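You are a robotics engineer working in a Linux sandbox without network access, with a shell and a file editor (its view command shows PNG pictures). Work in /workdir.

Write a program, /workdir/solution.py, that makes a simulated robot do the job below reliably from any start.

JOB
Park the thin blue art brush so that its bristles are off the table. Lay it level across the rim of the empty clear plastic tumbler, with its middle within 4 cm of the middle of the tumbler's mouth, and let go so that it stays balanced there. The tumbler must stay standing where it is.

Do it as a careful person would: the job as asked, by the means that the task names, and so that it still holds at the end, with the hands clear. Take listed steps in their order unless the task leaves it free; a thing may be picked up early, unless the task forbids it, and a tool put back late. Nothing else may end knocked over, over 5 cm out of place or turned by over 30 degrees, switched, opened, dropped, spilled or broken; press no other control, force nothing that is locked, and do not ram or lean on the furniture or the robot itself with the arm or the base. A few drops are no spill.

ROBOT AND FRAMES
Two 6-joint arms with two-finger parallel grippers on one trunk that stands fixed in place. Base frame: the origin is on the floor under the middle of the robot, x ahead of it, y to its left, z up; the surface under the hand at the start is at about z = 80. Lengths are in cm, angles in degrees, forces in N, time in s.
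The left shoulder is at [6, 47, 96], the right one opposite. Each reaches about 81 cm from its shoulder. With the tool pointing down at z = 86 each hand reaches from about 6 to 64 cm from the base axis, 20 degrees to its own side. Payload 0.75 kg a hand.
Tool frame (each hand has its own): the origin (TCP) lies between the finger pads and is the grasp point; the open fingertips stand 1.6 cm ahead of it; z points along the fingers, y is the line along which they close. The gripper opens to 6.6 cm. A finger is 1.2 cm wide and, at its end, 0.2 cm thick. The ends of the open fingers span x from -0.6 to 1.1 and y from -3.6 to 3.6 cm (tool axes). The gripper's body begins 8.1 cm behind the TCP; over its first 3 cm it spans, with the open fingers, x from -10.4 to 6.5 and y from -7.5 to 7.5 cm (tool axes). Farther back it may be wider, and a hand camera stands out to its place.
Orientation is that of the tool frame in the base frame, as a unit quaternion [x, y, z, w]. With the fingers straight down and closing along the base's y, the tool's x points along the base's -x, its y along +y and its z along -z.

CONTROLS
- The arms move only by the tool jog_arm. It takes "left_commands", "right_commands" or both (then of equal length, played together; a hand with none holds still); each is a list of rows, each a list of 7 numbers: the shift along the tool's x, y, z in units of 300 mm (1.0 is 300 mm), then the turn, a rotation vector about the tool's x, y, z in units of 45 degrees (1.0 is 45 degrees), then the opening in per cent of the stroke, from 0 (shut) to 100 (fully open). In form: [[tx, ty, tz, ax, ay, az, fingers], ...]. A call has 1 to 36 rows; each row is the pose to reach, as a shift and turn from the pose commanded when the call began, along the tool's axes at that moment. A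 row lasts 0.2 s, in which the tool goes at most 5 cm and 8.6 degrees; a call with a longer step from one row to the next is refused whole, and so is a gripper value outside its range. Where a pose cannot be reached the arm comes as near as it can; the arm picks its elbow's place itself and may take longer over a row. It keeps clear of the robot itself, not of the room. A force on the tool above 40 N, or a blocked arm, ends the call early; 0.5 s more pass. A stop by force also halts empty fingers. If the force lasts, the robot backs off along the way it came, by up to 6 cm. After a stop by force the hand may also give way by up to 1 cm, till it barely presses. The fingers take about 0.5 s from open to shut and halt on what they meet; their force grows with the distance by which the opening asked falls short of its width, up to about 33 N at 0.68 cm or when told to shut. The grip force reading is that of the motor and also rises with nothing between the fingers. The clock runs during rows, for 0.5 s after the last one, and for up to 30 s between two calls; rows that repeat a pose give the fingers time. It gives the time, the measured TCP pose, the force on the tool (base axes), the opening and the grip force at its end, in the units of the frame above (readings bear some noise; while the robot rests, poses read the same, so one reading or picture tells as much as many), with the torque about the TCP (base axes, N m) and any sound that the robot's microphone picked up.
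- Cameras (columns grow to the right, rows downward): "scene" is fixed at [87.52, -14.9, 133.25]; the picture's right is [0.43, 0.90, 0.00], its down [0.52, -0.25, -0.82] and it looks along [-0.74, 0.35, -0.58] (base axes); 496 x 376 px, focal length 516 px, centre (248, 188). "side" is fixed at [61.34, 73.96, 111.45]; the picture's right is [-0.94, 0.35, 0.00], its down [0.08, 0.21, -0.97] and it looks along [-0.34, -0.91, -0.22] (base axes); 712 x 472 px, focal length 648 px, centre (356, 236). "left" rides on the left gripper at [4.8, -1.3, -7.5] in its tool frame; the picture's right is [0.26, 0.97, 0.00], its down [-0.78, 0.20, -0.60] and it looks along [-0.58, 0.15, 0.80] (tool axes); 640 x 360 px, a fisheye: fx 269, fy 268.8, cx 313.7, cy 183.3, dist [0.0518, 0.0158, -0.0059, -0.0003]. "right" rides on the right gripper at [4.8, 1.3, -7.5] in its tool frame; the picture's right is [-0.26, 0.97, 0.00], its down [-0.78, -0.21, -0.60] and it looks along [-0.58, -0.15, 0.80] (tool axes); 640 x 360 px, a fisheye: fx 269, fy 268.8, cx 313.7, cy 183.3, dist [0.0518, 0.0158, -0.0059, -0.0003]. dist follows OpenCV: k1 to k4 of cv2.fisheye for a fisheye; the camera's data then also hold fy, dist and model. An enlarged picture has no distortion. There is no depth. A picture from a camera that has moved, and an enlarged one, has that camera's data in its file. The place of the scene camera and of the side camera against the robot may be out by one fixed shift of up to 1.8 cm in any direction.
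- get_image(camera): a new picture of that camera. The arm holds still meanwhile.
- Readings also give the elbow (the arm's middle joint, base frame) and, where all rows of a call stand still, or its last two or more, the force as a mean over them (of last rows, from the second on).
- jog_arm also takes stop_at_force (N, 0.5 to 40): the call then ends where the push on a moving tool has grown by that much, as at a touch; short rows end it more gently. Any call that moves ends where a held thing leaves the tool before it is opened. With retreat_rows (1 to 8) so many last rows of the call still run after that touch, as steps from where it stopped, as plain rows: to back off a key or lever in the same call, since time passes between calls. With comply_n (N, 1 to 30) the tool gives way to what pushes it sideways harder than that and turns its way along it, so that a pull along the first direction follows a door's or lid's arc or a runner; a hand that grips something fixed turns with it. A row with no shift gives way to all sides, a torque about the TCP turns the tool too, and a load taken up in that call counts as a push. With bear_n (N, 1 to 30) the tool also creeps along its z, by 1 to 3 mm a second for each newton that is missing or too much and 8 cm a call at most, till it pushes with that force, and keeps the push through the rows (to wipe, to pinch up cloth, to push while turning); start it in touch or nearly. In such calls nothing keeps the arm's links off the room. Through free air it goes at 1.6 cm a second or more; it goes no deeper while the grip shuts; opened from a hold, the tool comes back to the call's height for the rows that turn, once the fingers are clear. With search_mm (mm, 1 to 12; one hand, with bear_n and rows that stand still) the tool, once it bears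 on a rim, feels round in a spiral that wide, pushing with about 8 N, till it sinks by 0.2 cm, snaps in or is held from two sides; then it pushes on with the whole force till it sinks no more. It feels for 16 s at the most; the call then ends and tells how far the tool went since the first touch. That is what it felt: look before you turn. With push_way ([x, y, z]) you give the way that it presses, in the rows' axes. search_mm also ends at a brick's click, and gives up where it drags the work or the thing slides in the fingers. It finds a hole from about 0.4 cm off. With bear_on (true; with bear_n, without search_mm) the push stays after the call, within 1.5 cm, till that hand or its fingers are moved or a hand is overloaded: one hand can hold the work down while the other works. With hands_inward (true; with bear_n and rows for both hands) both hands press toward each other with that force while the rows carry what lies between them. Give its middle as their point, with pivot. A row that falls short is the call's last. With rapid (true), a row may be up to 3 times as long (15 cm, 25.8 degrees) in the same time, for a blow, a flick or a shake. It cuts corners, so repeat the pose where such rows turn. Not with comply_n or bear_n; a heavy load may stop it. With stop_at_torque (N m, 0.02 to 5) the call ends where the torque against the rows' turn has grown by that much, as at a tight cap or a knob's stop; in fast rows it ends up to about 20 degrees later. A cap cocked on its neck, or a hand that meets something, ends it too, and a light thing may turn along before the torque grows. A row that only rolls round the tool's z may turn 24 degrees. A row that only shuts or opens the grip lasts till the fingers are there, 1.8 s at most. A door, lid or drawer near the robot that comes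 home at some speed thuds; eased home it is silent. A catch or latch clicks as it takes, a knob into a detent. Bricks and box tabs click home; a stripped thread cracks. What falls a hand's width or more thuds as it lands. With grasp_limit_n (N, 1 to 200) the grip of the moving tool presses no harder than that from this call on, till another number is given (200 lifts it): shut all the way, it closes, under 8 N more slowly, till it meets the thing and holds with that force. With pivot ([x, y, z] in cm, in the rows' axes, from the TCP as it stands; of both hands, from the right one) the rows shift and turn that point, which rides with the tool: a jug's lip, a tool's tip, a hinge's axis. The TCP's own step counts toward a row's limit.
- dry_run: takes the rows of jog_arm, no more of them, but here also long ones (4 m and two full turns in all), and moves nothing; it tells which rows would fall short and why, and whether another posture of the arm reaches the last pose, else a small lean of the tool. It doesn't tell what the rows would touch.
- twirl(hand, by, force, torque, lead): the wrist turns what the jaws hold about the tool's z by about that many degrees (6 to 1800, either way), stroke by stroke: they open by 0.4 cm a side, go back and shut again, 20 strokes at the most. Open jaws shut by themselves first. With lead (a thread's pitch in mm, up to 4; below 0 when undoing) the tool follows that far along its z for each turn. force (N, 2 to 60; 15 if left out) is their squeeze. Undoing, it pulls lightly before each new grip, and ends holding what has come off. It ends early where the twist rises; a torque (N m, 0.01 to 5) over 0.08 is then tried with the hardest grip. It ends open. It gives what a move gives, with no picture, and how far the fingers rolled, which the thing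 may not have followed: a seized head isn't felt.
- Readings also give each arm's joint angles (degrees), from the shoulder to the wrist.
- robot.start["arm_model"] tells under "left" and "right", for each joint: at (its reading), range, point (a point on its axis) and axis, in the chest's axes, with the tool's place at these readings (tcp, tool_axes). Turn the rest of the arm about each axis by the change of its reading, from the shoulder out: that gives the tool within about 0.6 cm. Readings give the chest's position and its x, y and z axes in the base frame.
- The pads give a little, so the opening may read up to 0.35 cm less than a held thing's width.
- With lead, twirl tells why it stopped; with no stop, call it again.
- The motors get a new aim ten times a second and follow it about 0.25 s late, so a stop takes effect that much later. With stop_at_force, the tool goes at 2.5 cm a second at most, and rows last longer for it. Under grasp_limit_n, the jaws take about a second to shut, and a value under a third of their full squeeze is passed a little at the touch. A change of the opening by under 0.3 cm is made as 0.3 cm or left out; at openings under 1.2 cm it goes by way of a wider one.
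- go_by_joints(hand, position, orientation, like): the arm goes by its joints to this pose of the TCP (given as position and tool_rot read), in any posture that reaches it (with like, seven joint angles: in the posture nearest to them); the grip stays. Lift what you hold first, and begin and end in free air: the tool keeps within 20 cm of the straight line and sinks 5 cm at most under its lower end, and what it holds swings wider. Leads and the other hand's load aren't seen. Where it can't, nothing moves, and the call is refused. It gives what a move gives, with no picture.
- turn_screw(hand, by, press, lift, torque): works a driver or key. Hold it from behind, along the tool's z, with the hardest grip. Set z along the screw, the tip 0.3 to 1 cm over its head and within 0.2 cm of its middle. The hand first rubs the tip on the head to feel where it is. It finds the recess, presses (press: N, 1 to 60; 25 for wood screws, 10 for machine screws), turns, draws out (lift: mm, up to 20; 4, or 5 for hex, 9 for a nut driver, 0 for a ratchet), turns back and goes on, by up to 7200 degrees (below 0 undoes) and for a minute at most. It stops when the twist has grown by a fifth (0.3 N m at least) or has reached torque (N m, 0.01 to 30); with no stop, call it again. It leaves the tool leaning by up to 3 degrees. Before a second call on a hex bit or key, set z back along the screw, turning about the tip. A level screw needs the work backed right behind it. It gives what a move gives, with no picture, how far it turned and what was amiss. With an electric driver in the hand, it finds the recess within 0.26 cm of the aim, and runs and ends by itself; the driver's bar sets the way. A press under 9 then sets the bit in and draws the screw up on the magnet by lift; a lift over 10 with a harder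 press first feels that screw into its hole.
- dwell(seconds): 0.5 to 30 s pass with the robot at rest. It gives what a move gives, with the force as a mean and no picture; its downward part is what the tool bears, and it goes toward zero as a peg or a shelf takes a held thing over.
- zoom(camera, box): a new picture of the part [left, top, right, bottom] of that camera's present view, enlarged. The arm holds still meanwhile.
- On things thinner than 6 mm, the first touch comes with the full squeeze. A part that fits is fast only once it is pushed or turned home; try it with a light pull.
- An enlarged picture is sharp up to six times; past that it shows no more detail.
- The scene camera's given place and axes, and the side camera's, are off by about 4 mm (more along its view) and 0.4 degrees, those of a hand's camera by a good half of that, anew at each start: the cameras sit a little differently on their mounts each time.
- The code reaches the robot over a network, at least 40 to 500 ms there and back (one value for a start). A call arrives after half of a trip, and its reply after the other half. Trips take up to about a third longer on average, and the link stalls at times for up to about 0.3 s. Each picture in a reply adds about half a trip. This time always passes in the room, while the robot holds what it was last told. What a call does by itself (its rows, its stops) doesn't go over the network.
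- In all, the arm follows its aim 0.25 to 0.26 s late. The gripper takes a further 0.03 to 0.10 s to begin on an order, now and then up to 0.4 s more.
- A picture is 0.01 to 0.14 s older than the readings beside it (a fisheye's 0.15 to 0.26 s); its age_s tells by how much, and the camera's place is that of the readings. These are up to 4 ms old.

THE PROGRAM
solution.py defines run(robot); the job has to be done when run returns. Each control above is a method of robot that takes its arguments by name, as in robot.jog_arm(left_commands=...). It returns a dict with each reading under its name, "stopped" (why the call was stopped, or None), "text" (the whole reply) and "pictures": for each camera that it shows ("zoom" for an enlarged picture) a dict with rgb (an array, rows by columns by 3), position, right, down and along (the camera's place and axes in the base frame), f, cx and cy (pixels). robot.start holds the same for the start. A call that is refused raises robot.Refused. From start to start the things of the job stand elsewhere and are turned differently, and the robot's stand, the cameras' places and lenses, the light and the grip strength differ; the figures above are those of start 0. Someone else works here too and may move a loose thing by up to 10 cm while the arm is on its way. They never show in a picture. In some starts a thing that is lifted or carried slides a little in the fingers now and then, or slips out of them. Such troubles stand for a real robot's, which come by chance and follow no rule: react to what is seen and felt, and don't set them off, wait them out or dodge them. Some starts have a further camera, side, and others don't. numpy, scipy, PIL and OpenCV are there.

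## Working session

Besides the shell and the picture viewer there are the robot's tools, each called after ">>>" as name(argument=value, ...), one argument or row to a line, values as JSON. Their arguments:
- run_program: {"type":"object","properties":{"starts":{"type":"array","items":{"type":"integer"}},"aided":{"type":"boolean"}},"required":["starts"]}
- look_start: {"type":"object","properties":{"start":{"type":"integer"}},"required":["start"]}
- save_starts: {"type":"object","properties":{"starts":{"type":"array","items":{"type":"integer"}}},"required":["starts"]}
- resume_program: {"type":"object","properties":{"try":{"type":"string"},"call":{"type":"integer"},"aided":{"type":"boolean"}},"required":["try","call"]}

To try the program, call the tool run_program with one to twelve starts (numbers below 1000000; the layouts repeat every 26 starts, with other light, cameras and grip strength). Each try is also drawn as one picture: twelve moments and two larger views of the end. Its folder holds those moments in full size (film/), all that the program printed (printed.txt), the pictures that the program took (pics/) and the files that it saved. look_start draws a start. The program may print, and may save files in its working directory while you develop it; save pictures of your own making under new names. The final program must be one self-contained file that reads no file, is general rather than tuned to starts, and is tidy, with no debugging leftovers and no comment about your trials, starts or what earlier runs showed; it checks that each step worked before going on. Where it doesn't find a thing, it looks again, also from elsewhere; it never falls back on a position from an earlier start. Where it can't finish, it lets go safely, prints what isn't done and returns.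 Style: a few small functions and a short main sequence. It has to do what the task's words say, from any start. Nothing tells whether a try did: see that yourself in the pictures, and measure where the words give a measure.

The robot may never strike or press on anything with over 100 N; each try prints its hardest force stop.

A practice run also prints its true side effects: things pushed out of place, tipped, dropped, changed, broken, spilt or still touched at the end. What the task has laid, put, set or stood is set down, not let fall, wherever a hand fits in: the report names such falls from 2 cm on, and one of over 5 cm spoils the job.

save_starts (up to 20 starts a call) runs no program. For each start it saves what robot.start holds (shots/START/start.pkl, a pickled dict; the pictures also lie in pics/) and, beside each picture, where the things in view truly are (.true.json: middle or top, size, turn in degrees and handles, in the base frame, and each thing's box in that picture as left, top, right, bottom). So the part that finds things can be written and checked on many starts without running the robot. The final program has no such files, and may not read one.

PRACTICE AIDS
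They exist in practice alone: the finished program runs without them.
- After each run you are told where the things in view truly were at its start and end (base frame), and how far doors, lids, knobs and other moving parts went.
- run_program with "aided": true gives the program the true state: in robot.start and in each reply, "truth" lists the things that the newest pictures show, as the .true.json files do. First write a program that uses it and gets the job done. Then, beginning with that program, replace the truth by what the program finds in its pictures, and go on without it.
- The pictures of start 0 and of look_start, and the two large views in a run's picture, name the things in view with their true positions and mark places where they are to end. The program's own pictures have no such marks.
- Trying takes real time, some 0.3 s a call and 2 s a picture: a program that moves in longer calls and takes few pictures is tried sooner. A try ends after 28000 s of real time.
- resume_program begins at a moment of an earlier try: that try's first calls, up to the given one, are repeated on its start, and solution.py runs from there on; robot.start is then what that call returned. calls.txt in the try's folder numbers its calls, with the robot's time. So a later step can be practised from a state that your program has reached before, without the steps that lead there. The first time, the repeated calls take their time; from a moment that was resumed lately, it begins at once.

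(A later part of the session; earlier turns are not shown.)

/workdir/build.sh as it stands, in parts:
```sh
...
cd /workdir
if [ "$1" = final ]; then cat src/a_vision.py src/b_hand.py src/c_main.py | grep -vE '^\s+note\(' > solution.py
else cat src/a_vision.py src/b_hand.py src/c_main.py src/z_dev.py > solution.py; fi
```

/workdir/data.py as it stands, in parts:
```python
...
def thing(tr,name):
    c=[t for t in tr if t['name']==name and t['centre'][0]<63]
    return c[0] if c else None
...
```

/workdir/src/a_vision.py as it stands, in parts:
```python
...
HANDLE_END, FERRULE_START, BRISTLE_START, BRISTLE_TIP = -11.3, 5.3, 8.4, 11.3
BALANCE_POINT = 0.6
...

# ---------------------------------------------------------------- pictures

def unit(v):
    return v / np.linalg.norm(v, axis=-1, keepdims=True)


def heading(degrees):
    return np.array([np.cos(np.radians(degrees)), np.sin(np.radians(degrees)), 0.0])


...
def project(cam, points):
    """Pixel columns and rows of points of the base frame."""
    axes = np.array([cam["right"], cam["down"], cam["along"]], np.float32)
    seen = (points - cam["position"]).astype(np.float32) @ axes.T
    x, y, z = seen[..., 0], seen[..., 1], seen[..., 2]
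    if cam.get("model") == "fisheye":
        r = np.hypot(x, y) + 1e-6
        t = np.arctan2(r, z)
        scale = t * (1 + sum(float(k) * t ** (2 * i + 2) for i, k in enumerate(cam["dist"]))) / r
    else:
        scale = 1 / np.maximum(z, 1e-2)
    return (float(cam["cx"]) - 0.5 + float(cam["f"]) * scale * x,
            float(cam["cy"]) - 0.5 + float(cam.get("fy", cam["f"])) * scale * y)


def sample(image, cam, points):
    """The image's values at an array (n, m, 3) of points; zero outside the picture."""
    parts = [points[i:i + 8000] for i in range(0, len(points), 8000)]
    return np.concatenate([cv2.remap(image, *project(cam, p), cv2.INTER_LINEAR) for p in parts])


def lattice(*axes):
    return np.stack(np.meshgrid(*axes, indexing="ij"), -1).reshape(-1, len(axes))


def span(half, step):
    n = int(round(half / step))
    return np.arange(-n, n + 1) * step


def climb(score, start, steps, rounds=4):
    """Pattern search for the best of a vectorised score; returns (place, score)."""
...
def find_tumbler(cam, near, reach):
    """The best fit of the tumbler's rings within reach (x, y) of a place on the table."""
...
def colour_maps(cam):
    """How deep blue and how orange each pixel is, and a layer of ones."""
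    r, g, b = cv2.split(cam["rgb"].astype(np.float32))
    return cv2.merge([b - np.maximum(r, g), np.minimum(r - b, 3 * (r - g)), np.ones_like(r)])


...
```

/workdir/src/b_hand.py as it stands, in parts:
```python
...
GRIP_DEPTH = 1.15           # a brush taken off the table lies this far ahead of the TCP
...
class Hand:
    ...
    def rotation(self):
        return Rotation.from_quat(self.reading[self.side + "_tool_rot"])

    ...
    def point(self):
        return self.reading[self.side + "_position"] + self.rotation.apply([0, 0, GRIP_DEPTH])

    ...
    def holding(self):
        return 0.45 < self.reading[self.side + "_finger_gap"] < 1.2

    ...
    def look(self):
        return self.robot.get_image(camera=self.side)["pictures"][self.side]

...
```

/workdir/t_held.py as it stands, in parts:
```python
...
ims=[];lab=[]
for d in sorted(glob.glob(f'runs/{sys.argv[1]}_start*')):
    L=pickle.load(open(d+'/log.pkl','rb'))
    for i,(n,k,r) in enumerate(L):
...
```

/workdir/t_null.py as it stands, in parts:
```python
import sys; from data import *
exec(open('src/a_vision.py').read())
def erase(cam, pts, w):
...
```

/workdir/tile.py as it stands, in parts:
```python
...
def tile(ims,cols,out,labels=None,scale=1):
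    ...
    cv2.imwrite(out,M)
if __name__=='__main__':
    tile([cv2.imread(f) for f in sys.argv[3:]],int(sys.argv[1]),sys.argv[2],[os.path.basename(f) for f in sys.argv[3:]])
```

>>> run_program(
  starts=[2,4,5,7,9,10,11,12,13,14,19,22],
  aided=true,
)

```text
start 2: the program ran to its end; ended at 89 s after 41 calls; force stops 0; side effects: none; picture: runs/010_start2/film.png
truly, at the start (base frame, cm): art brush middle [34.5, 19.0, 80.5], turned 90.0 degrees; plastic tumbler middle [44.9, 9.3, 83.6], turned -147.0 degrees; pink-tipped cup-g stirring stick middle [65.8, 3.9, 85.4], turned -12.0 degrees; orange-tipped cup-l stirring stick middle [66.6, -2.9, 85.4], turned -9.0 degrees; paint cup middle [67.3, 3.6, 83.7], turned -90.0 degrees; paint cup middle [68.1, -3.1, 83.7], turned -90.0 degrees; paint cup middle [68.2, -10.0, 83.7], turned -90.0 degrees; yellow-tipped cup-l stirring stick middle [69.4, -9.2, 85.4], turned -147.0 degrees; paint cup middle [67.8, 29.1, 83.7], turned -90.0 degrees; paint cup middle [67.1, 10.3, 83.7], turned -90.0 degrees; pink-tipped cup-p stirring stick middle [69.0, 27.8, 85.6], turned 132.0 degrees; yellow-tipped cup-p stirring stick middle [69.4, 34.9, 85.4], turned 36.0 degrees; pink-tipped cup-l stirring stick middle [68.2, -17.5, 85.6], turned -93.0 degrees; orange-tipped cup-g stirring stick middle [68.4, 17.3, 85.6], turned 99.0 degrees; paint cup middle [68.1, 18.9, 83.7], turned -90.0 degrees; paint cup middle [68.1, -19.2, 83.7], turned -90.0 degrees
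truly, at the end (base frame, cm): art brush middle [44.9, 8.8, 87.7], turned 80.0 degrees; plastic tumbler middle [44.9, 9.3, 83.6], turned -147.0 degrees
Done: the brush lies across the tumbler's rim.

start 4: the program ran to its end; ended at 119 s after 52 calls; force stops 0; side effects: none; picture: runs/010_start4/film.png
truly, at the start (base frame, cm): art brush middle [31.1, 2.7, 80.5], turned 148.0 degrees; plastic tumbler middle [46.9, 4.1, 83.6], turned -92.0 degrees; orange-tipped cup-g stirring stick middle [68.4, 17.3, 85.6], turned 99.0 degrees; pink-tipped cup-p stirring stick middle [69.0, 27.8, 85.6], turned 132.0 degrees; paint cup middle [68.1, 18.9, 83.7], turned -90.0 degrees; paint cup middle [67.8, 29.1, 83.7], turned -90.0 degrees; orange-tipped cup-l stirring stick middle [66.6, -2.9, 85.4], turned -9.0 degrees; pink-tipped cup-l stirring stick middle [68.2, -17.5, 85.6], turned -93.0 degrees; paint cup middle [67.1, 10.3, 83.7], turned -90.0 degrees; pink-tipped cup-g stirring stick middle [65.8, 3.9, 85.4], turned -12.0 degrees; yellow-tipped cup-p stirring stick middle [69.4, 34.9, 85.4], turned 36.0 degrees; paint cup middle [68.2, -10.0, 83.7], turned -90.0 degrees; orange-tipped cup-a stirring stick middle [67.5, -26.1, 85.6], turned -108.0 degrees; yellow-tipped cup-l stirring stick middle [69.4, -9.2, 85.4], turned -147.0 degrees; paint cup middle [68.1, -19.2, 83.7], turned -90.0 degrees; paint cup middle [68.1, -3.1, 83.7], turned -90.0 degrees
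truly, at the end (base frame, cm): art brush middle [47.9, 4.1, 87.7], turned -143.0 degrees; plastic tumbler middle [46.8, 4.1, 83.6], turned -92.0 degrees
Done: the brush lies across the tumbler's rim.

start 5: the program ran to its end; ended at 106 s after 49 calls; force stops 0; side effects: none; picture: runs/010_start5/film.png
truly, at the start (base frame, cm): art brush middle [25.2, 3.2, 80.5], turned -96.0 degrees; plastic tumbler middle [37.3, 2.9, 83.6], turned 47.0 degrees; pink-tipped cup-p stirring stick middle [69.0, 22.8, 85.6], turned 132.0 degrees; orange-tipped cup-g stirring stick middle [68.4, 12.3, 85.6], turned 99.0 degrees; paint cup middle [67.8, 24.1, 83.7], turned -90.0 degrees; paint cup middle [68.1, 13.9, 83.7], turned -90.0 degrees; yellow-tipped cup-p stirring stick middle [69.4, 29.9, 85.4], turned 36.0 degrees; paint cup middle [67.1, 5.3, 83.7], turned -90.0 degrees; pink-tipped cup-g stirring stick middle [65.8, -1.1, 85.4], turned -12.0 degrees; paint cup middle [70.6, 30.8, 83.7], turned -90.0 degrees; paint cup middle [67.3, -1.4, 83.7], turned -90.0 degrees; paint cup middle [69.7, 38.0, 83.7], turned -90.0 degrees; orange-tipped cup-p stirring stick middle [71.0, 38.7, 85.4], turned -150.0 degrees; orange-tipped cup-l stirring stick middle [66.6, -7.9, 85.4], turned -9.0 degrees; paper cup middle [76.4, 11.6, 83.1], turned -82.0 degrees; paper cup middle [77.4, 18.8, 83.1], turned -58.0 degrees
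truly, at the end (base frame, cm): art brush middle [37.2, 4.2, 87.7], turned -92.0 degrees; plastic tumbler middle [37.3, 2.9, 83.6], turned 47.0 degrees
Done: the brush lies across the tumbler's rim.

start 7: the program ran to its end; ended at 78 s after 34 calls; force stops 0; side effects: none; picture: runs/010_start7/film.png
truly, at the start (base frame, cm): art brush middle [32.3, 9.5, 80.5], turned -112.0 degrees; plastic tumbler middle [45.5, 11.5, 83.6], turned -98.0 degrees; orange-tipped cup-l stirring stick middle [66.6, -2.9, 85.4], turned -9.0 degrees; pink-tipped cup-g stirring stick middle [65.8, 3.9, 85.4], turned -12.0 degrees; paint cup middle [68.2, -10.0, 83.7], turned -90.0 degrees; paint cup middle [68.1, -3.1, 83.7], turned -90.0 degrees; yellow-tipped cup-l stirring stick middle [69.4, -9.2, 85.4], turned -147.0 degrees; pink-tipped cup-l stirring stick middle [68.2, -17.5, 85.6], turned -93.0 degrees; paint cup middle [67.3, 3.6, 83.7], turned -90.0 degrees; paint cup middle [68.1, -19.2, 83.7], turned -90.0 degrees; orange-tipped cup-a stirring stick middle [67.5, -26.1, 85.6], turned -108.0 degrees; paint cup middle [67.1, 10.3, 83.7], turned -90.0 degrees; paint cup middle [67.0, -27.7, 83.7], turned -90.0 degrees; pink-tipped cup-p stirring stick middle [69.0, 27.8, 85.6], turned 132.0 degrees; orange-tipped cup-g stirring stick middle [68.4, 17.3, 85.6], turned 99.0 degrees; paint cup middle [67.8, 29.1, 83.7], turned -90.0 degrees
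truly, at the end (base frame, cm): art brush middle [46.0, 11.8, 87.7], turned -109.0 degrees; plastic tumbler middle [45.5, 11.5, 83.6], turned -98.0 degrees
Done: the brush lies across the tumbler's rim.

start 9: the program ran to its end; ended at 95 s after 44 calls; force stops 0; side effects: none; picture: runs/010_start9/film.png
truly, at the start (base frame, cm): art brush middle [43.4, -14.3, 80.5], turned -176.0 degrees; plastic tumbler middle [53.6, -1.8, 83.6], turned 165.0 degrees; orange-tipped cup-l stirring stick middle [71.6, -12.9, 85.4], turned -9.0 degrees; orange-tipped cup-g stirring stick middle [73.4, 7.2, 85.6], turned 99.0 degrees; paint cup middle [73.1, 8.9, 83.7], turned -90.0 degrees; paint cup middle [72.1, 0.3, 83.7], turned -90.0 degrees; pink-tipped cup-g stirring stick middle [70.8, -6.1, 85.4], turned -12.0 degrees; pink-tipped cup-l stirring stick middle [73.2, -27.5, 85.6], turned -93.0 degrees; paint cup middle [72.8, 19.0, 83.7], turned -90.0 degrees; paint cup middle [73.2, -20.0, 83.7], turned -90.0 degrees; pink-tipped cup-p stirring stick middle [74.0, 17.8, 85.6], turned 132.0 degrees; yellow-tipped cup-l stirring stick middle [74.4, -19.2, 85.4], turned -147.0 degrees; paint cup middle [73.1, -13.2, 83.7], turned -90.0 degrees; paint cup middle [73.1, -29.2, 83.7], turned -90.0 degrees; paint cup middle [72.3, -6.4, 83.7], turned -90.0 degrees; orange-tipped cup-a stirring stick middle [72.5, -36.1, 85.6], turned -108.0 degrees
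truly, at the end (base frame, cm): art brush middle [54.6, -2.2, 87.7], turned 131.0 degrees; plastic tumbler middle [53.6, -1.8, 83.6], turned 165.0 degrees
Done: the brush lies across the tumbler's rim.

start 10: the program ran to its end; ended at 95 s after 42 calls; force stops 0; side effects: none; picture: runs/010_start10/film.png
truly, at the start (base frame, cm): art brush middle [35.3, -13.3, 80.5], turned 56.0 degrees; plastic tumbler middle [49.0, -5.0, 83.6], turned -90.0 degrees; orange-tipped cup-a stirring stick middle [67.5, -36.1, 85.6], turned -108.0 degrees; pink-tipped cup-l stirring stick middle [68.2, -27.5, 85.6], turned -93.0 degrees; paint cup middle [67.0, -37.7, 83.7], turned -90.0 degrees; paint cup middle [68.1, -29.2, 83.7], turned -90.0 degrees; yellow-tipped cup-a stirring stick middle [68.5, -44.8, 85.6], turned -114.0 degrees; paint cup middle [68.2, -20.0, 83.7], turned -90.0 degrees; paint cup middle [67.8, -46.3, 83.7], turned -90.0 degrees; orange-tipped cup-l stirring stick middle [66.6, -12.9, 85.4], turned -9.0 degrees; pink-tipped cup-a stirring stick middle [68.6, -52.5, 85.4], turned -168.0 degrees; paint cup middle [67.2, -52.8, 83.7], turned -90.0 degrees; paint cup middle [68.1, -13.1, 83.7], turned -90.0 degrees; pink-tipped cup-g stirring stick middle [65.8, -6.1, 85.4], turned -12.0 degrees; orange-tipped cup-g stirring stick middle [68.4, 7.3, 85.6], turned 99.0 degrees; paint cup middle [67.1, 0.3, 83.7], turned -90.0 degrees
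truly, at the end (base frame, cm): art brush middle [50.1, -5.5, 87.7], turned 128.0 degrees; plastic tumbler middle [49.0, -5.0, 83.6], turned -90.0 degrees
Done: the brush lies across the tumbler's rim.

start 11: the program ran to its end; ended at 72 s after 36 calls; force stops 0; side effects: none; picture: runs/010_start11/film.png
truly, at the start (base frame, cm): art brush middle [34.7, -2.3, 80.5], turned 105.0 degrees; plastic tumbler middle [46.6, -1.7, 83.6], turned -26.0 degrees; paint cup middle [67.8, 14.0, 83.7], turned -90.0 degrees; pink-tipped cup-p stirring stick middle [69.0, 12.8, 85.6], turned 132.0 degrees; orange-tipped cup-g stirring stick middle [68.4, 2.2, 85.6], turned 99.0 degrees; paint cup middle [68.1, 3.9, 83.7], turned -90.0 degrees; yellow-tipped cup-p stirring stick middle [69.4, 19.9, 85.4], turned 36.0 degrees; paint cup middle [67.1, -4.7, 83.7], turned -90.0 degrees; paint cup middle [70.6, 20.8, 83.7], turned -90.0 degrees; pink-tipped cup-g stirring stick middle [65.8, -11.1, 85.4], turned -12.0 degrees; paint cup middle [69.7, 28.0, 83.7], turned -90.0 degrees; orange-tipped cup-p stirring stick middle [71.0, 28.7, 85.4], turned -150.0 degrees; paint cup middle [67.3, -11.4, 83.7], turned -90.0 degrees; plastic tumbler middle [68.1, 36.0, 83.8], turned -90.0 degrees
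truly, at the end (base frame, cm): art brush middle [46.8, -2.2, 87.7], turned 120.0 degrees; plastic tumbler middle [46.6, -1.7, 83.6], turned -26.0 degrees
Done: the brush lies across the tumbler's rim.

start 12: the program ran to its end; ended at 82 s after 39 calls; force stops 0; side effects: none; picture: runs/010_start12/film.png
truly, at the start (base frame, cm): art brush middle [33.3, 10.3, 80.5], turned 79.0 degrees; plastic tumbler middle [44.7, 10.5, 83.6], turned 31.0 degrees; pink-tipped cup-g stirring stick middle [65.8, -1.1, 85.4], turned -12.0 degrees; orange-tipped cup-l stirring stick middle [66.6, -7.9, 85.4], turned -9.0 degrees; paint cup middle [67.3, -1.4, 83.7], turned -90.0 degrees; paint cup middle [68.1, -8.1, 83.7], turned -90.0 degrees; paint cup middle [68.2, -15.0, 83.7], turned -90.0 degrees; yellow-tipped cup-l stirring stick middle [69.4, -14.2, 85.4], turned -147.0 degrees; paint cup middle [67.1, 5.3, 83.7], turned -90.0 degrees; pink-tipped cup-l stirring stick middle [68.2, -22.5, 85.6], turned -93.0 degrees; yellow-tipped cup-p stirring stick middle [69.4, 29.9, 85.4], turned 36.0 degrees; paint cup middle [68.1, -24.2, 83.7], turned -90.0 degrees; orange-tipped cup-g stirring stick middle [68.4, 12.2, 85.6], turned 99.0 degrees; pink-tipped cup-p stirring stick middle [69.0, 22.8, 85.6], turned 132.0 degrees; paint cup middle [67.8, 24.0, 83.7], turned -90.0 degrees; orange-tipped cup-p stirring stick middle [71.0, 38.7, 85.4], turned -150.0 degrees
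truly, at the end (base frame, cm): art brush middle [44.5, 10.2, 87.7], turned 80.0 degrees; plastic tumbler middle [44.7, 10.3, 83.6], turned 31.0 degrees
Done: the brush lies across the tumbler's rim.

start 13: the program ran to its end; ended at 76 s after 36 calls; force stops 0; side effects: none; picture: runs/010_start13/film.png
truly, at the start (base frame, cm): art brush middle [33.1, 2.4, 80.5], turned 121.0 degrees; plastic tumbler middle [47.3, 7.7, 83.6], turned -163.0 degrees; pink-tipped cup-p stirring stick middle [69.0, 22.8, 85.6], turned 132.0 degrees; paint cup middle [67.8, 24.1, 83.7], turned -90.0 degrees; yellow-tipped cup-p stirring stick middle [69.4, 29.9, 85.4], turned 36.0 degrees; orange-tipped cup-g stirring stick middle [68.4, 12.3, 85.6], turned 99.0 degrees; paint cup middle [68.1, 13.9, 83.7], turned -90.0 degrees; pink-tipped cup-g stirring stick middle [65.8, -1.1, 85.4], turned -12.0 degrees; orange-tipped cup-l stirring stick middle [66.6, -7.9, 85.4], turned -9.0 degrees; paint cup middle [70.6, 30.8, 83.7], turned -90.0 degrees; paint cup middle [69.7, 38.0, 83.7], turned -90.0 degrees; paint cup middle [67.3, -1.4, 83.7], turned -90.0 degrees; paint cup middle [68.1, -8.1, 83.7], turned -90.0 degrees; orange-tipped cup-p stirring stick middle [71.0, 38.7, 85.4], turned -150.0 degrees; paint cup middle [67.1, 5.3, 83.7], turned -90.0 degrees; paint cup middle [68.2, -15.0, 83.7], turned -90.0 degrees
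truly, at the end (base frame, cm): art brush middle [47.8, 6.1, 87.7], turned 88.0 degrees; plastic tumbler middle [47.3, 7.6, 83.6], turned -163.0 degrees
Done: the brush lies across the tumbler's rim.

start 14: the program ran to its end; ended at 117 s after 50 calls; force stops 0; side effects: none; picture: runs/010_start14/film.png
truly, at the start (base frame, cm): art brush middle [32.2, 10.2, 80.5], turned -144.0 degrees; plastic tumbler middle [38.8, -4.3, 83.6], turned 143.0 degrees; orange-tipped cup-g stirring stick middle [68.4, 12.2, 85.6], turned 99.0 degrees; pink-tipped cup-g stirring stick middle [65.8, -1.1, 85.4], turned -12.0 degrees; paint cup middle [68.1, 13.9, 83.7], turned -90.0 degrees; paint cup middle [67.1, 5.3, 83.7], turned -90.0 degrees; pink-tipped cup-p stirring stick middle [69.0, 22.8, 85.6], turned 132.0 degrees; paint cup middle [67.8, 24.0, 83.7], turned -90.0 degrees; paint cup middle [67.3, -1.4, 83.7], turned -90.0 degrees; yellow-tipped cup-p stirring stick middle [69.4, 29.9, 85.4], turned 36.0 degrees; orange-tipped cup-l stirring stick middle [66.6, -7.9, 85.4], turned -9.0 degrees
truly, at the end (base frame, cm): art brush middle [39.2, -4.3, 87.7], turned -107.0 degrees; plastic tumbler middle [38.8, -4.3, 83.6], turned 143.0 degrees
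Done: the brush lies across the tumbler's rim.

start 19: the program ran to its end; ended at 72 s after 35 calls; force stops 0; side effects: none; picture: runs/010_start19/film.png
truly, at the start (base frame, cm): art brush middle [44.4, -12.9, 80.5], turned 19.0 degrees; plastic tumbler middle [44.3, 7.6, 83.6], turned 92.0 degrees; orange-tipped cup-g stirring stick middle [68.4, 12.3, 85.6], turned 99.0 degrees; pink-tipped cup-g stirring stick middle [65.8, -1.1, 85.4], turned -12.0 degrees; paint cup middle [67.1, 5.3, 83.7], turned -90.0 degrees; paint cup middle [68.1, 13.9, 83.7], turned -90.0 degrees; pink-tipped cup-p stirring stick middle [69.0, 22.8, 85.6], turned 132.0 degrees; paint cup middle [67.8, 24.1, 83.7], turned -90.0 degrees; paint cup middle [67.3, -1.4, 83.7], turned -90.0 degrees; yellow-tipped cup-p stirring stick middle [69.4, 29.9, 85.4], turned 36.0 degrees; orange-tipped cup-l stirring stick middle [66.6, -7.9, 85.4], turned -9.0 degrees
truly, at the end (base frame, cm): art brush middle [44.0, 8.5, 87.6], turned -45.0 degrees; plastic tumbler middle [44.3, 7.6, 83.6], turned 92.0 degrees
Done: the brush lies across the tumbler's rim.

start 22: the program ran to its end; ended at 114 s after 61 calls; force stops 0; side effects: none; picture: runs/010_start22/film.png
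truly, at the start (base frame, cm): art brush middle [36.7, 10.2, 80.5], turned 116.0 degrees; plastic tumbler middle [49.3, -2.1, 83.6], turned -1.0 degrees; pink-tipped cup-g stirring stick middle [65.8, -1.1, 85.4], turned -12.0 degrees; orange-tipped cup-l stirring stick middle [66.6, -7.9, 85.4], turned -9.0 degrees; paint cup middle [67.3, -1.4, 83.7], turned -90.0 degrees
truly, at the end (base frame, cm): art brush middle [49.2, -4.1, 87.6], turned 57.0 degrees; plastic tumbler middle [49.3, -2.1, 83.6], turned -1.0 degrees
Done: the brush lies across the tumbler's rim.
```

```bash
cd /workdir && python3 rep.py 010; grep -h "balance" runs/010_*/out.txt | tr '\n' ' '
```

```text
010_start2 off 0.5 z 87.7 Tmove 0.0 t88 surv 1 high 1 grasp 1 carry 1 lay 7 rests 2 G 0 0 C -3 -0 Tmin 0.61 | Done: the brush lies across th
010_start4 off 1.1 z 87.7 Tmove 0.1 t118 surv 2 high 2 grasp 2 carry 1 lay 5 rests 2 G 0 0,0 10 C 8 10 Tmin 0.66 | Done: the brush lies across th
010_start5 off 1.3 z 87.7 Tmove 0.0 t106 surv 2 high 2 grasp 2 carry 1 lay 5 rests 2 G 0 0,0 5 C 0 5 Tmin 0.60 | Done: the brush lies across th
010_start7 off 0.6 z 87.7 Tmove 0.0 t78 surv 1 high 1 grasp 1 carry 1 lay 5 rests 2 G 0 0 C 0 -0 Tmin 0.66 | Done: the brush lies across th
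010_start9 off 1.1 z 87.7 Tmove 0.0 t95 surv 1 high 1 grasp 1 carry 1 lay 8 rests 2 G 0 0 C -26 -0 Tmin 0.59 | Done: the brush lies across th
010_start10 off 1.2 z 87.7 Tmove 0.0 t94 surv 2 high 2 grasp 2 carry 1 lay 5 rests 2 G 0 0,0 0 C -10 -0 Tmin 0.68 | Done: the brush lies across th
010_start11 off 0.5 z 87.7 Tmove 0.0 t72 surv 2 high 1 grasp 1 carry 1 lay 6 rests 2 G 0 0 C -15 0 Tmin 0.65 | Done: the brush lies across th
010_start12 off 0.2 z 87.7 Tmove 0.2 t82 surv 2 high 1 grasp 1 carry 1 lay 7 rests 2 G 0 0 C 0 -0 Tmin 0.66 | Done: the brush lies across th
010_start13 off 1.6 z 87.7 Tmove 0.1 t75 surv 1 high 1 grasp 1 carry 1 lay 6 rests 2 G 5 0 C -6 -0 Tmin 0.56 | Done: the brush lies across th
010_start14 off 0.4 z 87.7 Tmove 0.0 t116 surv 2 high 2 grasp 2 carry 1 lay 7 rests 2 G 0 0,-10 -25 C 0 -25 Tmin 0.44 | Done: the brush lies across th
010_start19 off 0.9 z 87.6 Tmove 0.0 t72 surv 1 high 1 grasp 1 carry 1 lay 6 rests 2 G 0 0 C 28 0 Tmin 0.58 | Done: the brush lies across th
010_start22 off 2.0 z 87.6 Tmove 0.0 t113 surv 2 high 2 grasp 2 carry 1 lay 9 rests 2 G 0 0,0 0 C -24 -0 Tmin 0.31 | Done: the brush lies across th
  # balance -0.12 0.13   # balance -0.86 0.40   # balance -1.72 0.23   # balance 0.61 0.61   # balance -1.47 1.59   # balance 0.04 -0.01   # balance 0.31 0.31   # balance 1.10 1.10   # balance -0.84 -0.84   # balance -0.17 -0.17   # balance 0.03 -0.19   # balance 0.89 0.20 
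```

```bash
cd /workdir && cat > t_over.py <<'EOF'
import sys,glob,cv2; from data import *; from tile import tile
exec(open('src/a_vision.py').read())
ims=[];lab=[]
for d in sorted(glob.glob(f'runs/{sys.argv[1]}_start*')):
    L=pickle.load(open(d+'/log.pkl','rb'))
    for i,(n,k,r) in enumerate(L):
        if n=='note' and k=='over':
            p=L[i-1][2]['pictures']; cam=list(p.values())[0]; tr=L[i-1][2]['truth']; b=thing(tr,'art brush'); t=thing(tr,'plastic tumbler')
            print(d[9:],list(p)[0],r, 'true',np.subtract(b['centre'],t['centre']).round(1) if b and t else None)
            if list(p)[0]=='scene':
                u,v=project(cam,np.array([[t['centre']]])+[0,0,6]); u,v=int(u[0,0]),int(v[0,0])
                im=cv2.copyMakeBorder(cam['rgb'],150,150,150,150,0)[v+50:v+250,u+10:u+290,::-1]
                ims.append(im); lab.append(d[9:])
tile(ims,4,'v/over.png',lab,1.3)
EOF
python3 t_over.py 010 | sed 's/\[0.00 0.00 1.00\]//'
```

```text
start10 scene (([48.40 -5.36 87.68]  0.85) ([49.60 -5.70 91.49] [-0.61 0.79 0.00] 5.17) [1.20 -0.34 3.82]) true [ 1.2 -0.6  7.5]
start11 scene (([46.51 -2.89 88.05]  0.78) ([47.81 -4.15 92.09] [-0.50 0.87 0.00] 5.54) [1.31 -1.27 4.04]) true [ 1.2 -1.3  7.6]
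start12 scene (([44.24 10.31 87.37]  0.87) ([43.45 8.81 90.98] [0.18 0.98 0.00] 0.90) [-0.79 -1.51 3.60]) true [ 0.  -1.4  7.8]
start12 side (([44.58 10.22 87.30]  0.69) ([46.15 7.66 90.90] [0.23 0.97 0.00] 5.77) [1.57 -2.56 3.60]) true [ 0.  -1.5  7.8]
start13 scene (([48.40 6.71 87.30]  0.57) ([48.60 4.83 90.32] [0.03 1.00 0.00] 1.74) [0.20 -1.88 3.02]) true [ 0.5 -1.4  6.7]
start13 side (([47.93 8.55 87.30]  0.78) ([48.76 7.63 90.32] [0.05 1.00 0.00] 1.96) [0.83 -0.92 3.02]) true [ 0.5 -1.4  6.6]
start14 scene (([39.21 -4.13 87.30]  0.86) ([39.18 -0.67 89.98] [-0.21 -0.98 -0.00] 5.93) [-0.03 3.46 2.68]) true [0.9 2.9 5.8]
start19 scene (([43.43 7.80 87.22]  0.86) ([43.01 8.43 90.74] [0.69 -0.73 -0.00] 9.01) [-0.43 0.63 3.52]) true [-0.5  0.6  7.1]
start2 scene (([46.77 8.34 87.49]  0.79) ([46.74 8.10 88.91] [0.13 0.99 0.00] 4.11) [-0.03 -0.25 1.42]) true [ 0.  -0.1  5.2]
start2 side (([44.82 8.98 87.67]  0.49) ([44.35 9.20 89.10] [0.18 0.98 0.00] 1.15) [-0.47 0.21 1.42]) true [ 0.  -0.1  5.3]
start22 scene (([48.62 -0.96 86.74]  0.83) ([47.14 -2.67 91.89] [0.57 0.82 0.00] 3.93) [-1.48 -1.71 5.16]) true [-0.8 -1.2  9.9]
start22 side (([49.36 -2.14 87.30]  0.83) ([48.57 -6.20 92.46] [0.59 0.81 0.00] 2.62) [-0.79 -4.06 5.16]) true [-0.8 -1.3 10. ]
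start4 scene (([45.76 4.48 86.92]  0.82) ([49.75 7.07 90.47] [-0.81 -0.59 -0.00] 2.18) [3.99 2.59 3.54]) true [1.2 0.3 7.1]
start4 side (([46.99 5.04 87.30]  0.81) ([47.16 10.95 90.84] [0.08 -1.00 -0.00] 1.27) [0.16 5.91 3.54]) true [1.2 0.3 7. ]
start5 scene (([38.14 2.23 87.79]  0.78) ([37.77 3.48 92.20] [-0.00 -1.00 -0.00] 2.11) [-0.38 1.25 4.41]) true [-0.1  1.2  8.2]
start5 side (([38.56 3.43 87.60]  0.54) ([39.59 5.36 92.01] [-0.08 -1.00 -0.00] 4.59) [1.03 1.93 4.41]) true [-0.1  1.2  8.3]
start7 scene (([46.99 10.26 86.66]  0.47) ([46.73 10.72 90.61] [-0.26 -0.97 -0.00] 0.79) [-0.27 0.46 3.95]) true [0.4 0.4 7.4]
start7 side (([46.98 12.79 87.60]  0.61) ([47.01 13.30 91.55] [-0.31 -0.95 -0.00] 7.61) [0.04 0.51 3.95]) true [0.4 0.4 7.3]
start9 scene (([53.29 -2.19 87.49]  0.81) ([53.76 -1.78 90.86] [-0.67 0.74 0.00] 2.11) [0.46 0.42 3.38]) true [ 0.8 -0.1  7.2]
start9 side (([52.67 -1.97 87.67]  0.32) ([52.96 -1.36 91.05] [-0.69 0.73 0.00] 6.99) [0.28 0.61 3.38]) true [0.8 0.  7.3]
```

View /workdir/v/over.png

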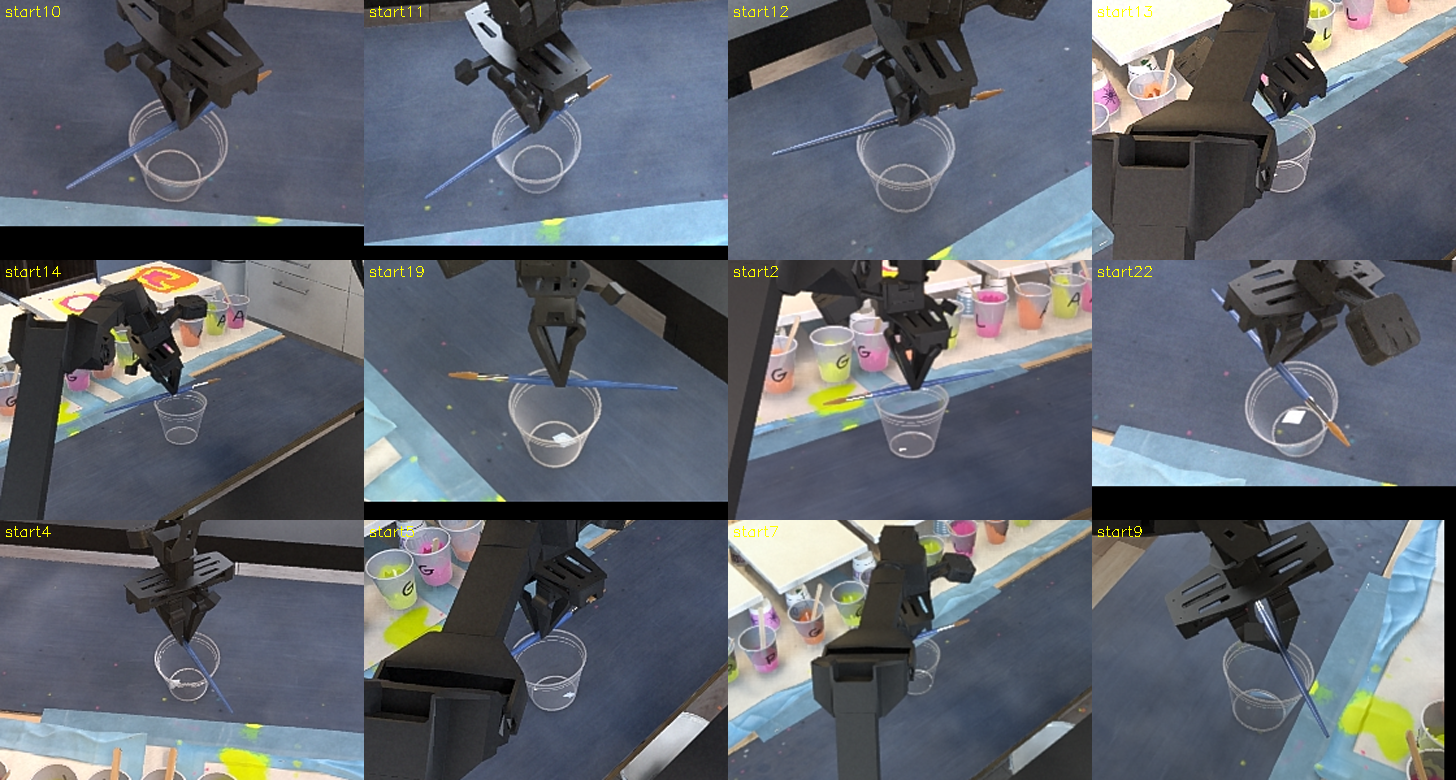

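```bash
cd /workdir && cat > t_fit.py <<'EOF'
import sys,glob,cv2; from data import *; from tile import tile
exec(open('src/a_vision.py').read()); exec(open('src/b_hand.py').read())
def brush_in_hand(cam, point, rotation):
    maps = cv2.GaussianBlur(colour_maps(cam), (0, 0), 0.8)
    s = np.arange(2.5, BRISTLE_TIP + 1.5, 0.1)
    def share(a, b): return ((s > a) & (s < b)) / np.sum((s > a) & (s < b))
    def ways(poses):
        return unit(np.c_[-np.ones(len(poses)), np.tan(np.radians(poses[:, 2:]))])
    def pts(poses):
        p = (s - poses[:, :1])[..., None] * ways(poses)[:, None] + poses[:, None, 1:2] * [0, 1, 0]
        return point + p @ rotation.as_matrix().T
    def score(poses):
        v = sample(maps, cam, pts(poses))
        blue, orange = np.clip(v[..., 0] / 25, 0, 1), np.clip(v[..., 1] / 45, 0, 1)
        a = blue @ (share(2.5, FERRULE_START) - share(FERRULE_START, BRISTLE_START))
        b = orange @ (share(BRISTLE_START, BRISTLE_TIP) - 0.5 * share(BRISTLE_TIP, 13) - 0.5 * share(BRISTLE_START - 1.5, BRISTLE_START))
        return np.minimum(a, b) * 0.5 + (a + b) / 4
    poses = lattice(BALANCE_POINT + span(4, 0.25), [0], span(6, 1), span(20, 2))
    best, v = climb(score, poses[score(poses).argmax()], (0.15, 0, 0.5, 1))
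    return best, v, pts(best[None])
if __name__=='__main__':
  ims=[];lab=[]
  for d in sorted(sum([glob.glob(f'runs/{a}_start*') for a in sys.argv[1:]],[])):
    L=pickle.load(open(d+'/log.pkl','rb')); o=d[5:]; last=None; seen=[]
    for i,(n,k,r) in enumerate(L):
        if n=='jog_arm': last=r
        if n=='get_image' and k['camera'] in('left','right'):
            sd=k['camera']; gap=last[sd+'_finger_gap']
            if 0.45<gap<1.2:
                R=Rotation.from_quat(last[sd+'_tool_rot']); P=last[sd+'_position']+R.apply([0,0,GRIP_DEPTH]); cam=r['pictures'][sd]
                # the picture's own pose is later than the last reading
                A=np.array([cam['right'],cam['down'],cam['along']]).T; c0=L[0][2]['pictures'][sd]; R0=Rotation.from_quat(L[0][2][sd+'_tool_rot'])
                Rm=A@np.array([c0['right'],c0['down'],c0['along']])@R0.as_matrix(); R=Rotation.from_matrix(Rm)
                P=cam['position']-R.apply(R0.inv().apply(np.subtract(c0['position'],L[0][2][sd+'_position'])))+R.apply([0,0,GRIP_DEPTH])
                best,v,p=brush_in_hand(cam,P,R); seen.append((best,v,p,cam,P,R,r['truth']))
    for best,v,p,cam,P,R,tr in seen: o+=' | %.1f %.0f %.0f (%.2f)'%(best[0],best[2],best[3],v)
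    best,v,p,cam,P,R,tr=seen[-2]
    b=thing(tr,'art brush'); t=thing(tr,'plastic tumbler'); T=find_tumbler(cam,t['centre'],(4,4)); w=R.apply([-1,0,0]); w=unit(w-(w@T.axis)*T.axis)
    print(o,' TRUE %.1f'%((P-T.mouth)@w-np.subtract(b['centre'],t['centre'])@heading(b['yaw'])))
    im=np.ascontiguousarray(cam['rgb'][...,::-1]); u,vv=project(cam,p)
    for j in (28,59,88): cv2.circle(im,(int(u[0,j]),int(vv[0,j])),2,(0,0,255),-1)
    ims.append(im[120:360,240:420]); lab.append(d[5:8]+' '+d[14:])
  tile(ims,8,'v/fit.png',lab)
EOF
python3 t_fit.py 009 010
```

```text
009_start1 | 0.2 -0 1 (0.91) | 0.1 -0 3 (0.91) | 0.1 -0 3 (0.89) | 0.1 -1 2 (0.89) | -0.3 0 -0 (0.88) | -0.9 0 -2 (0.89)  TRUE 0.5
009_start17 | 0.4 -0 -10 (0.65) | 0.3 -0 -9 (0.77) | 0.3 -0 -9 (0.77) | 0.4 -0 -9 (0.76) | 0.3 -0 -9 (0.76) | 0.2 0 -9 (0.76)  TRUE 0.8
009_start19 | 0.5 -0 1 (0.89) | 1.2 -1 -6 (0.79) | 0.2 -2 3 (0.79) | 0.2 -2 3 (0.80) | -0.1 -1 3 (0.78) | -0.0 -3 2 (0.78)  TRUE 1.0
009_start22 | 0.0 -0 -3 (0.95) | 0.1 -1 -1 (0.85) | 1.8 0 -16 (0.74) | 0.2 -4 -0 (0.76) | -0.1 -1 0 (0.67)  TRUE 0.9
009_start3 | 6.1 8 -33 (0.23) | 5.9 10 -8 (0.25) | 6.0 10 -8 (0.25) | 6.1 7 -8 (0.24) | 6.0 9 -7 (0.24)  TRUE -0.4
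009_start6 | -0.9 -1 7 (0.77) | -0.4 1 4 (0.84) | 0.6 1 -7 (0.84) | -1.0 1 7 (0.71) | -0.5 -0 1 (0.84) | -1.2 1 2 (0.81)  TRUE -0.1
009_start8 | 0.0 0 -0 (0.92) | 0.3 1 -1 (0.73) | 0.3 1 -2 (0.76) | 0.2 -1 1 (0.77) | 0.1 1 -2 (0.69) | -0.1 1 -2 (0.68)  TRUE 0.5
009_start9 | 0.1 -0 -1 (0.96) | -0.0 -0 0 (0.92) | -0.2 -0 1 (0.91) | -0.3 -1 0 (0.91) | -0.6 -2 1 (0.87)  TRUE 0.2
010_start10 | 0.5 -4 3 (0.70) | 0.1 -3 3 (0.86) | 0.2 -3 3 (0.89) | 0.2 -3 3 (0.87) | 0.1 -3 4 (0.86) | -0.0 -3 4 (0.87)  TRUE 0.9
010_start11 | 0.8 1 -1 (0.95) | 0.8 0 -1 (0.92) | 0.8 0 -0 (0.91) | 0.8 0 -1 (0.92) | 0.8 0 -1 (0.92) | 0.8 0 -1 (0.91) | 0.8 0 -1 (0.91)  TRUE 1.3
010_start12 | 0.9 -0 -3 (0.96) | 0.9 -0 -2 (0.96) | 0.9 -0 -2 (0.96) | 0.9 -0 -2 (0.96) | 0.9 -0 -2 (0.96) | 0.9 -0 -2 (0.96) | 0.9 -0 -2 (0.96) | 0.9 -0 -2 (0.96)  TRUE 1.6
010_start13 | 0.2 -2 -1 (0.90) | 0.1 -2 0 (0.90) | -0.0 -2 2 (0.90) | -0.2 -2 2 (0.90) | 0.1 -2 0 (0.94) | -0.2 -2 2 (0.91) | -0.1 -2 2 (0.91)  TRUE 0.7
010_start14 | 1.9 -1 24 (0.91) | 1.9 -1 24 (0.93) | 1.9 -1 23 (0.93) | 2.0 -1 23 (0.93) | 1.9 -1 24 (0.93) | 2.0 -1 23 (0.93) | 1.7 -2 27 (0.90) | 1.4 -1 27 (0.90)  TRUE 1.6
010_start19 | 0.5 0 0 (0.92) | 0.2 0 0 (0.84) | 0.1 0 1 (0.79) | 0.1 0 1 (0.79) | -0.8 -3 5 (0.75) | -0.0 -2 2 (0.79) | 0.1 -2 1 (0.81)  TRUE 0.6
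010_start2 | -0.4 2 3 (0.83) | -0.8 2 4 (0.82) | -1.0 2 6 (0.74) | -1.1 2 6 (0.78) | -0.8 1 4 (0.74) | -0.8 1 4 (0.74) | -0.8 1 4 (0.73) | -0.8 1 4 (0.73)  TRUE -0.2
010_start22 | -0.4 0 -2 (0.94) | -0.3 2 -2 (0.79) | -0.5 -3 7 (0.74) | 0.8 0 -19 (0.78) | 0.7 -1 -24 (0.78) | 0.4 -2 -6 (0.71) | 0.2 -2 -4 (0.75) | 1.4 0 -14 (0.75) | 1.2 -0 -21 (0.73) | -0.8 1 1 (0.65)  TRUE 0.5
010_start4 | 1.4 2 -11 (0.88) | 1.5 0 -15 (0.91) | 1.5 0 -15 (0.90) | 1.4 2 -14 (0.83) | 1.4 2 -14 (0.82) | 1.5 0 -15 (0.93)  TRUE 1.7
010_start5 | 0.7 1 -4 (0.76) | 0.5 1 -2 (0.72) | 0.8 1 -4 (0.71) | 0.7 1 -4 (0.71) | 0.7 1 -3 (0.70) | 0.8 1 -4 (0.71)  TRUE 1.2
010_start7 | 0.7 0 1 (0.94) | 0.5 -1 0 (0.92) | 0.6 -0 -0 (0.90) | 0.6 -0 -0 (0.89) | 0.5 -0 0 (0.91) | 0.4 -1 1 (0.90)  TRUE 0.6
010_start9 | 0.0 -1 -1 (0.95) | 0.1 -0 0 (0.92) | 0.1 -1 1 (0.91) | 0.0 -1 1 (0.91) | 0.0 -1 1 (0.91) | 0.0 -1 1 (0.91) | 0.0 -1 1 (0.91) | -0.0 -1 1 (0.91) | 0.0 -1 1 (0.91)  TRUE 0.4
```

View /workdir/v/fit.png

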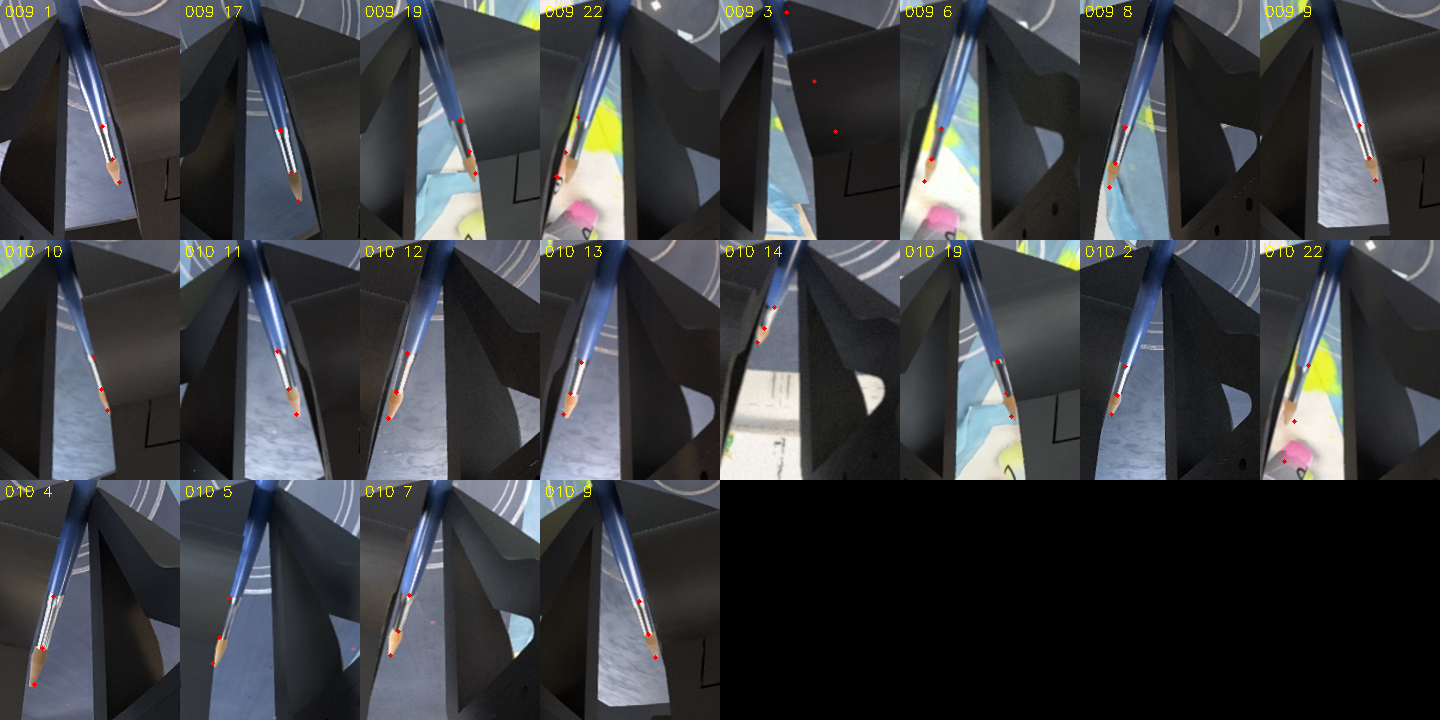

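```bash
cd /workdir && cat > t_col.py <<'EOF'
import sys,glob,cv2; from data import *
exec(open('src/a_vision.py').read())
# bristle / handle / ferrule colours in hand pictures with the brush on the table
for d in sorted(glob.glob('runs/010_start*')):
    L=pickle.load(open(d+'/log.pkl','rb'))
    for i,(n,k,r) in enumerate(L):
        if n=='note' and k=='closed':
            cam=list(L[i-1][2]['pictures'].values())[0]; im=cam['rgb'].astype(float); r_,g,b=im[...,0],im[...,1],im[...,2]
            m=np.zeros(r_.shape,bool); m[180:330,250:400]=1; o=m&(np.minimum(r_-b,3*(r_-g))>35)
            print(d[9:],o.sum(),np.percentile(im[o],[20,50,80],axis=0).round().tolist())
L=log('010_start22')
c=[list(L[i-1][2]['pictures'].values())[0] for i,(n,k,r) in enumerate(L) if n=='note' and k=='lay'][3]
print(c['rgb'][290:345:6,270:320:10].tolist()); print(c['right'],c['position'])
EOF
python3 t_col.py
```

```text
start10 90 [[133.0, 108.0, 83.0], [160.0, 124.0, 90.0], [171.0, 131.0, 99.0]]
start11 203 [[189.0, 155.0, 115.0], [221.0, 180.0, 147.0], [237.0, 205.0, 176.0]]
start12 259 [[165.0, 119.0, 79.0], [193.0, 142.0, 104.0], [218.0, 181.0, 148.0]]
start13 227 [[177.0, 130.0, 97.0], [193.0, 148.0, 118.0], [206.0, 164.0, 139.0]]
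start14 120 [[188.0, 155.0, 119.0], [204.0, 166.0, 134.0], [210.0, 176.0, 151.0]]
start19 231 [[114.0, 94.0, 69.0], [154.0, 122.0, 85.0], [180.0, 145.0, 107.0]]
start2 124 [[135.0, 106.0, 80.0], [153.0, 127.0, 102.0], [174.0, 149.0, 122.0]]
start22 182 [[176.0, 135.0, 98.0], [193.0, 156.0, 122.0], [206.0, 172.0, 148.0]]
start4 243 [[133.0, 106.0, 77.0], [141.0, 115.0, 91.0], [156.0, 131.0, 104.0]]
start5 198 [[149.0, 120.0, 89.0], [180.0, 148.0, 110.0], [205.0, 172.0, 140.0]]
start7 216 [[177.0, 135.0, 100.0], [196.0, 154.0, 114.0], [209.0, 171.0, 141.0]]
start9 194 [[156.0, 125.0, 96.0], [209.0, 166.0, 128.0], [240.0, 206.0, 178.0]]
[[[221, 172, 123], [254, 253, 249], [254, 254, 250], [255, 255, 253], [207, 236, 247]], [[227, 191, 159], [255, 254, 252], [255, 255, 255], [253, 253, 254], [253, 255, 254]], [[255, 246, 231], [255, 255, 251], [255, 255, 255], [255, 255, 255], [255, 255, 237]], [[255, 248, 235], [255, 254, 249], [255, 255, 254], [253, 254, 254], [255, 255, 247]], [[255, 255, 241], [255, 255, 254], [255, 255, 255], [255, 255, 255], [254, 254, 254]], [[255, 245, 227], [255, 255, 255], [255, 254, 255], [255, 255, 255], [255, 255, 254]], [[255, 239, 216], [255, 255, 248], [255, 255, 255], [255, 255, 254], [252, 252, 198]], [[241, 205, 191], [220, 207, 198], [255, 254, 251], [255, 255, 255], [255, 255, 255]], [[250, 137, 182], [231, 145, 180], [227, 221, 216], [255, 255, 252], [255, 255, 254]], [[255, 150, 199], [255, 156, 202], [226, 178, 198], [254, 248, 241], [254, 254, 249]]]
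[-0.8959  0.2909 -0.3357] [45.5  -3.74 98.23]
```

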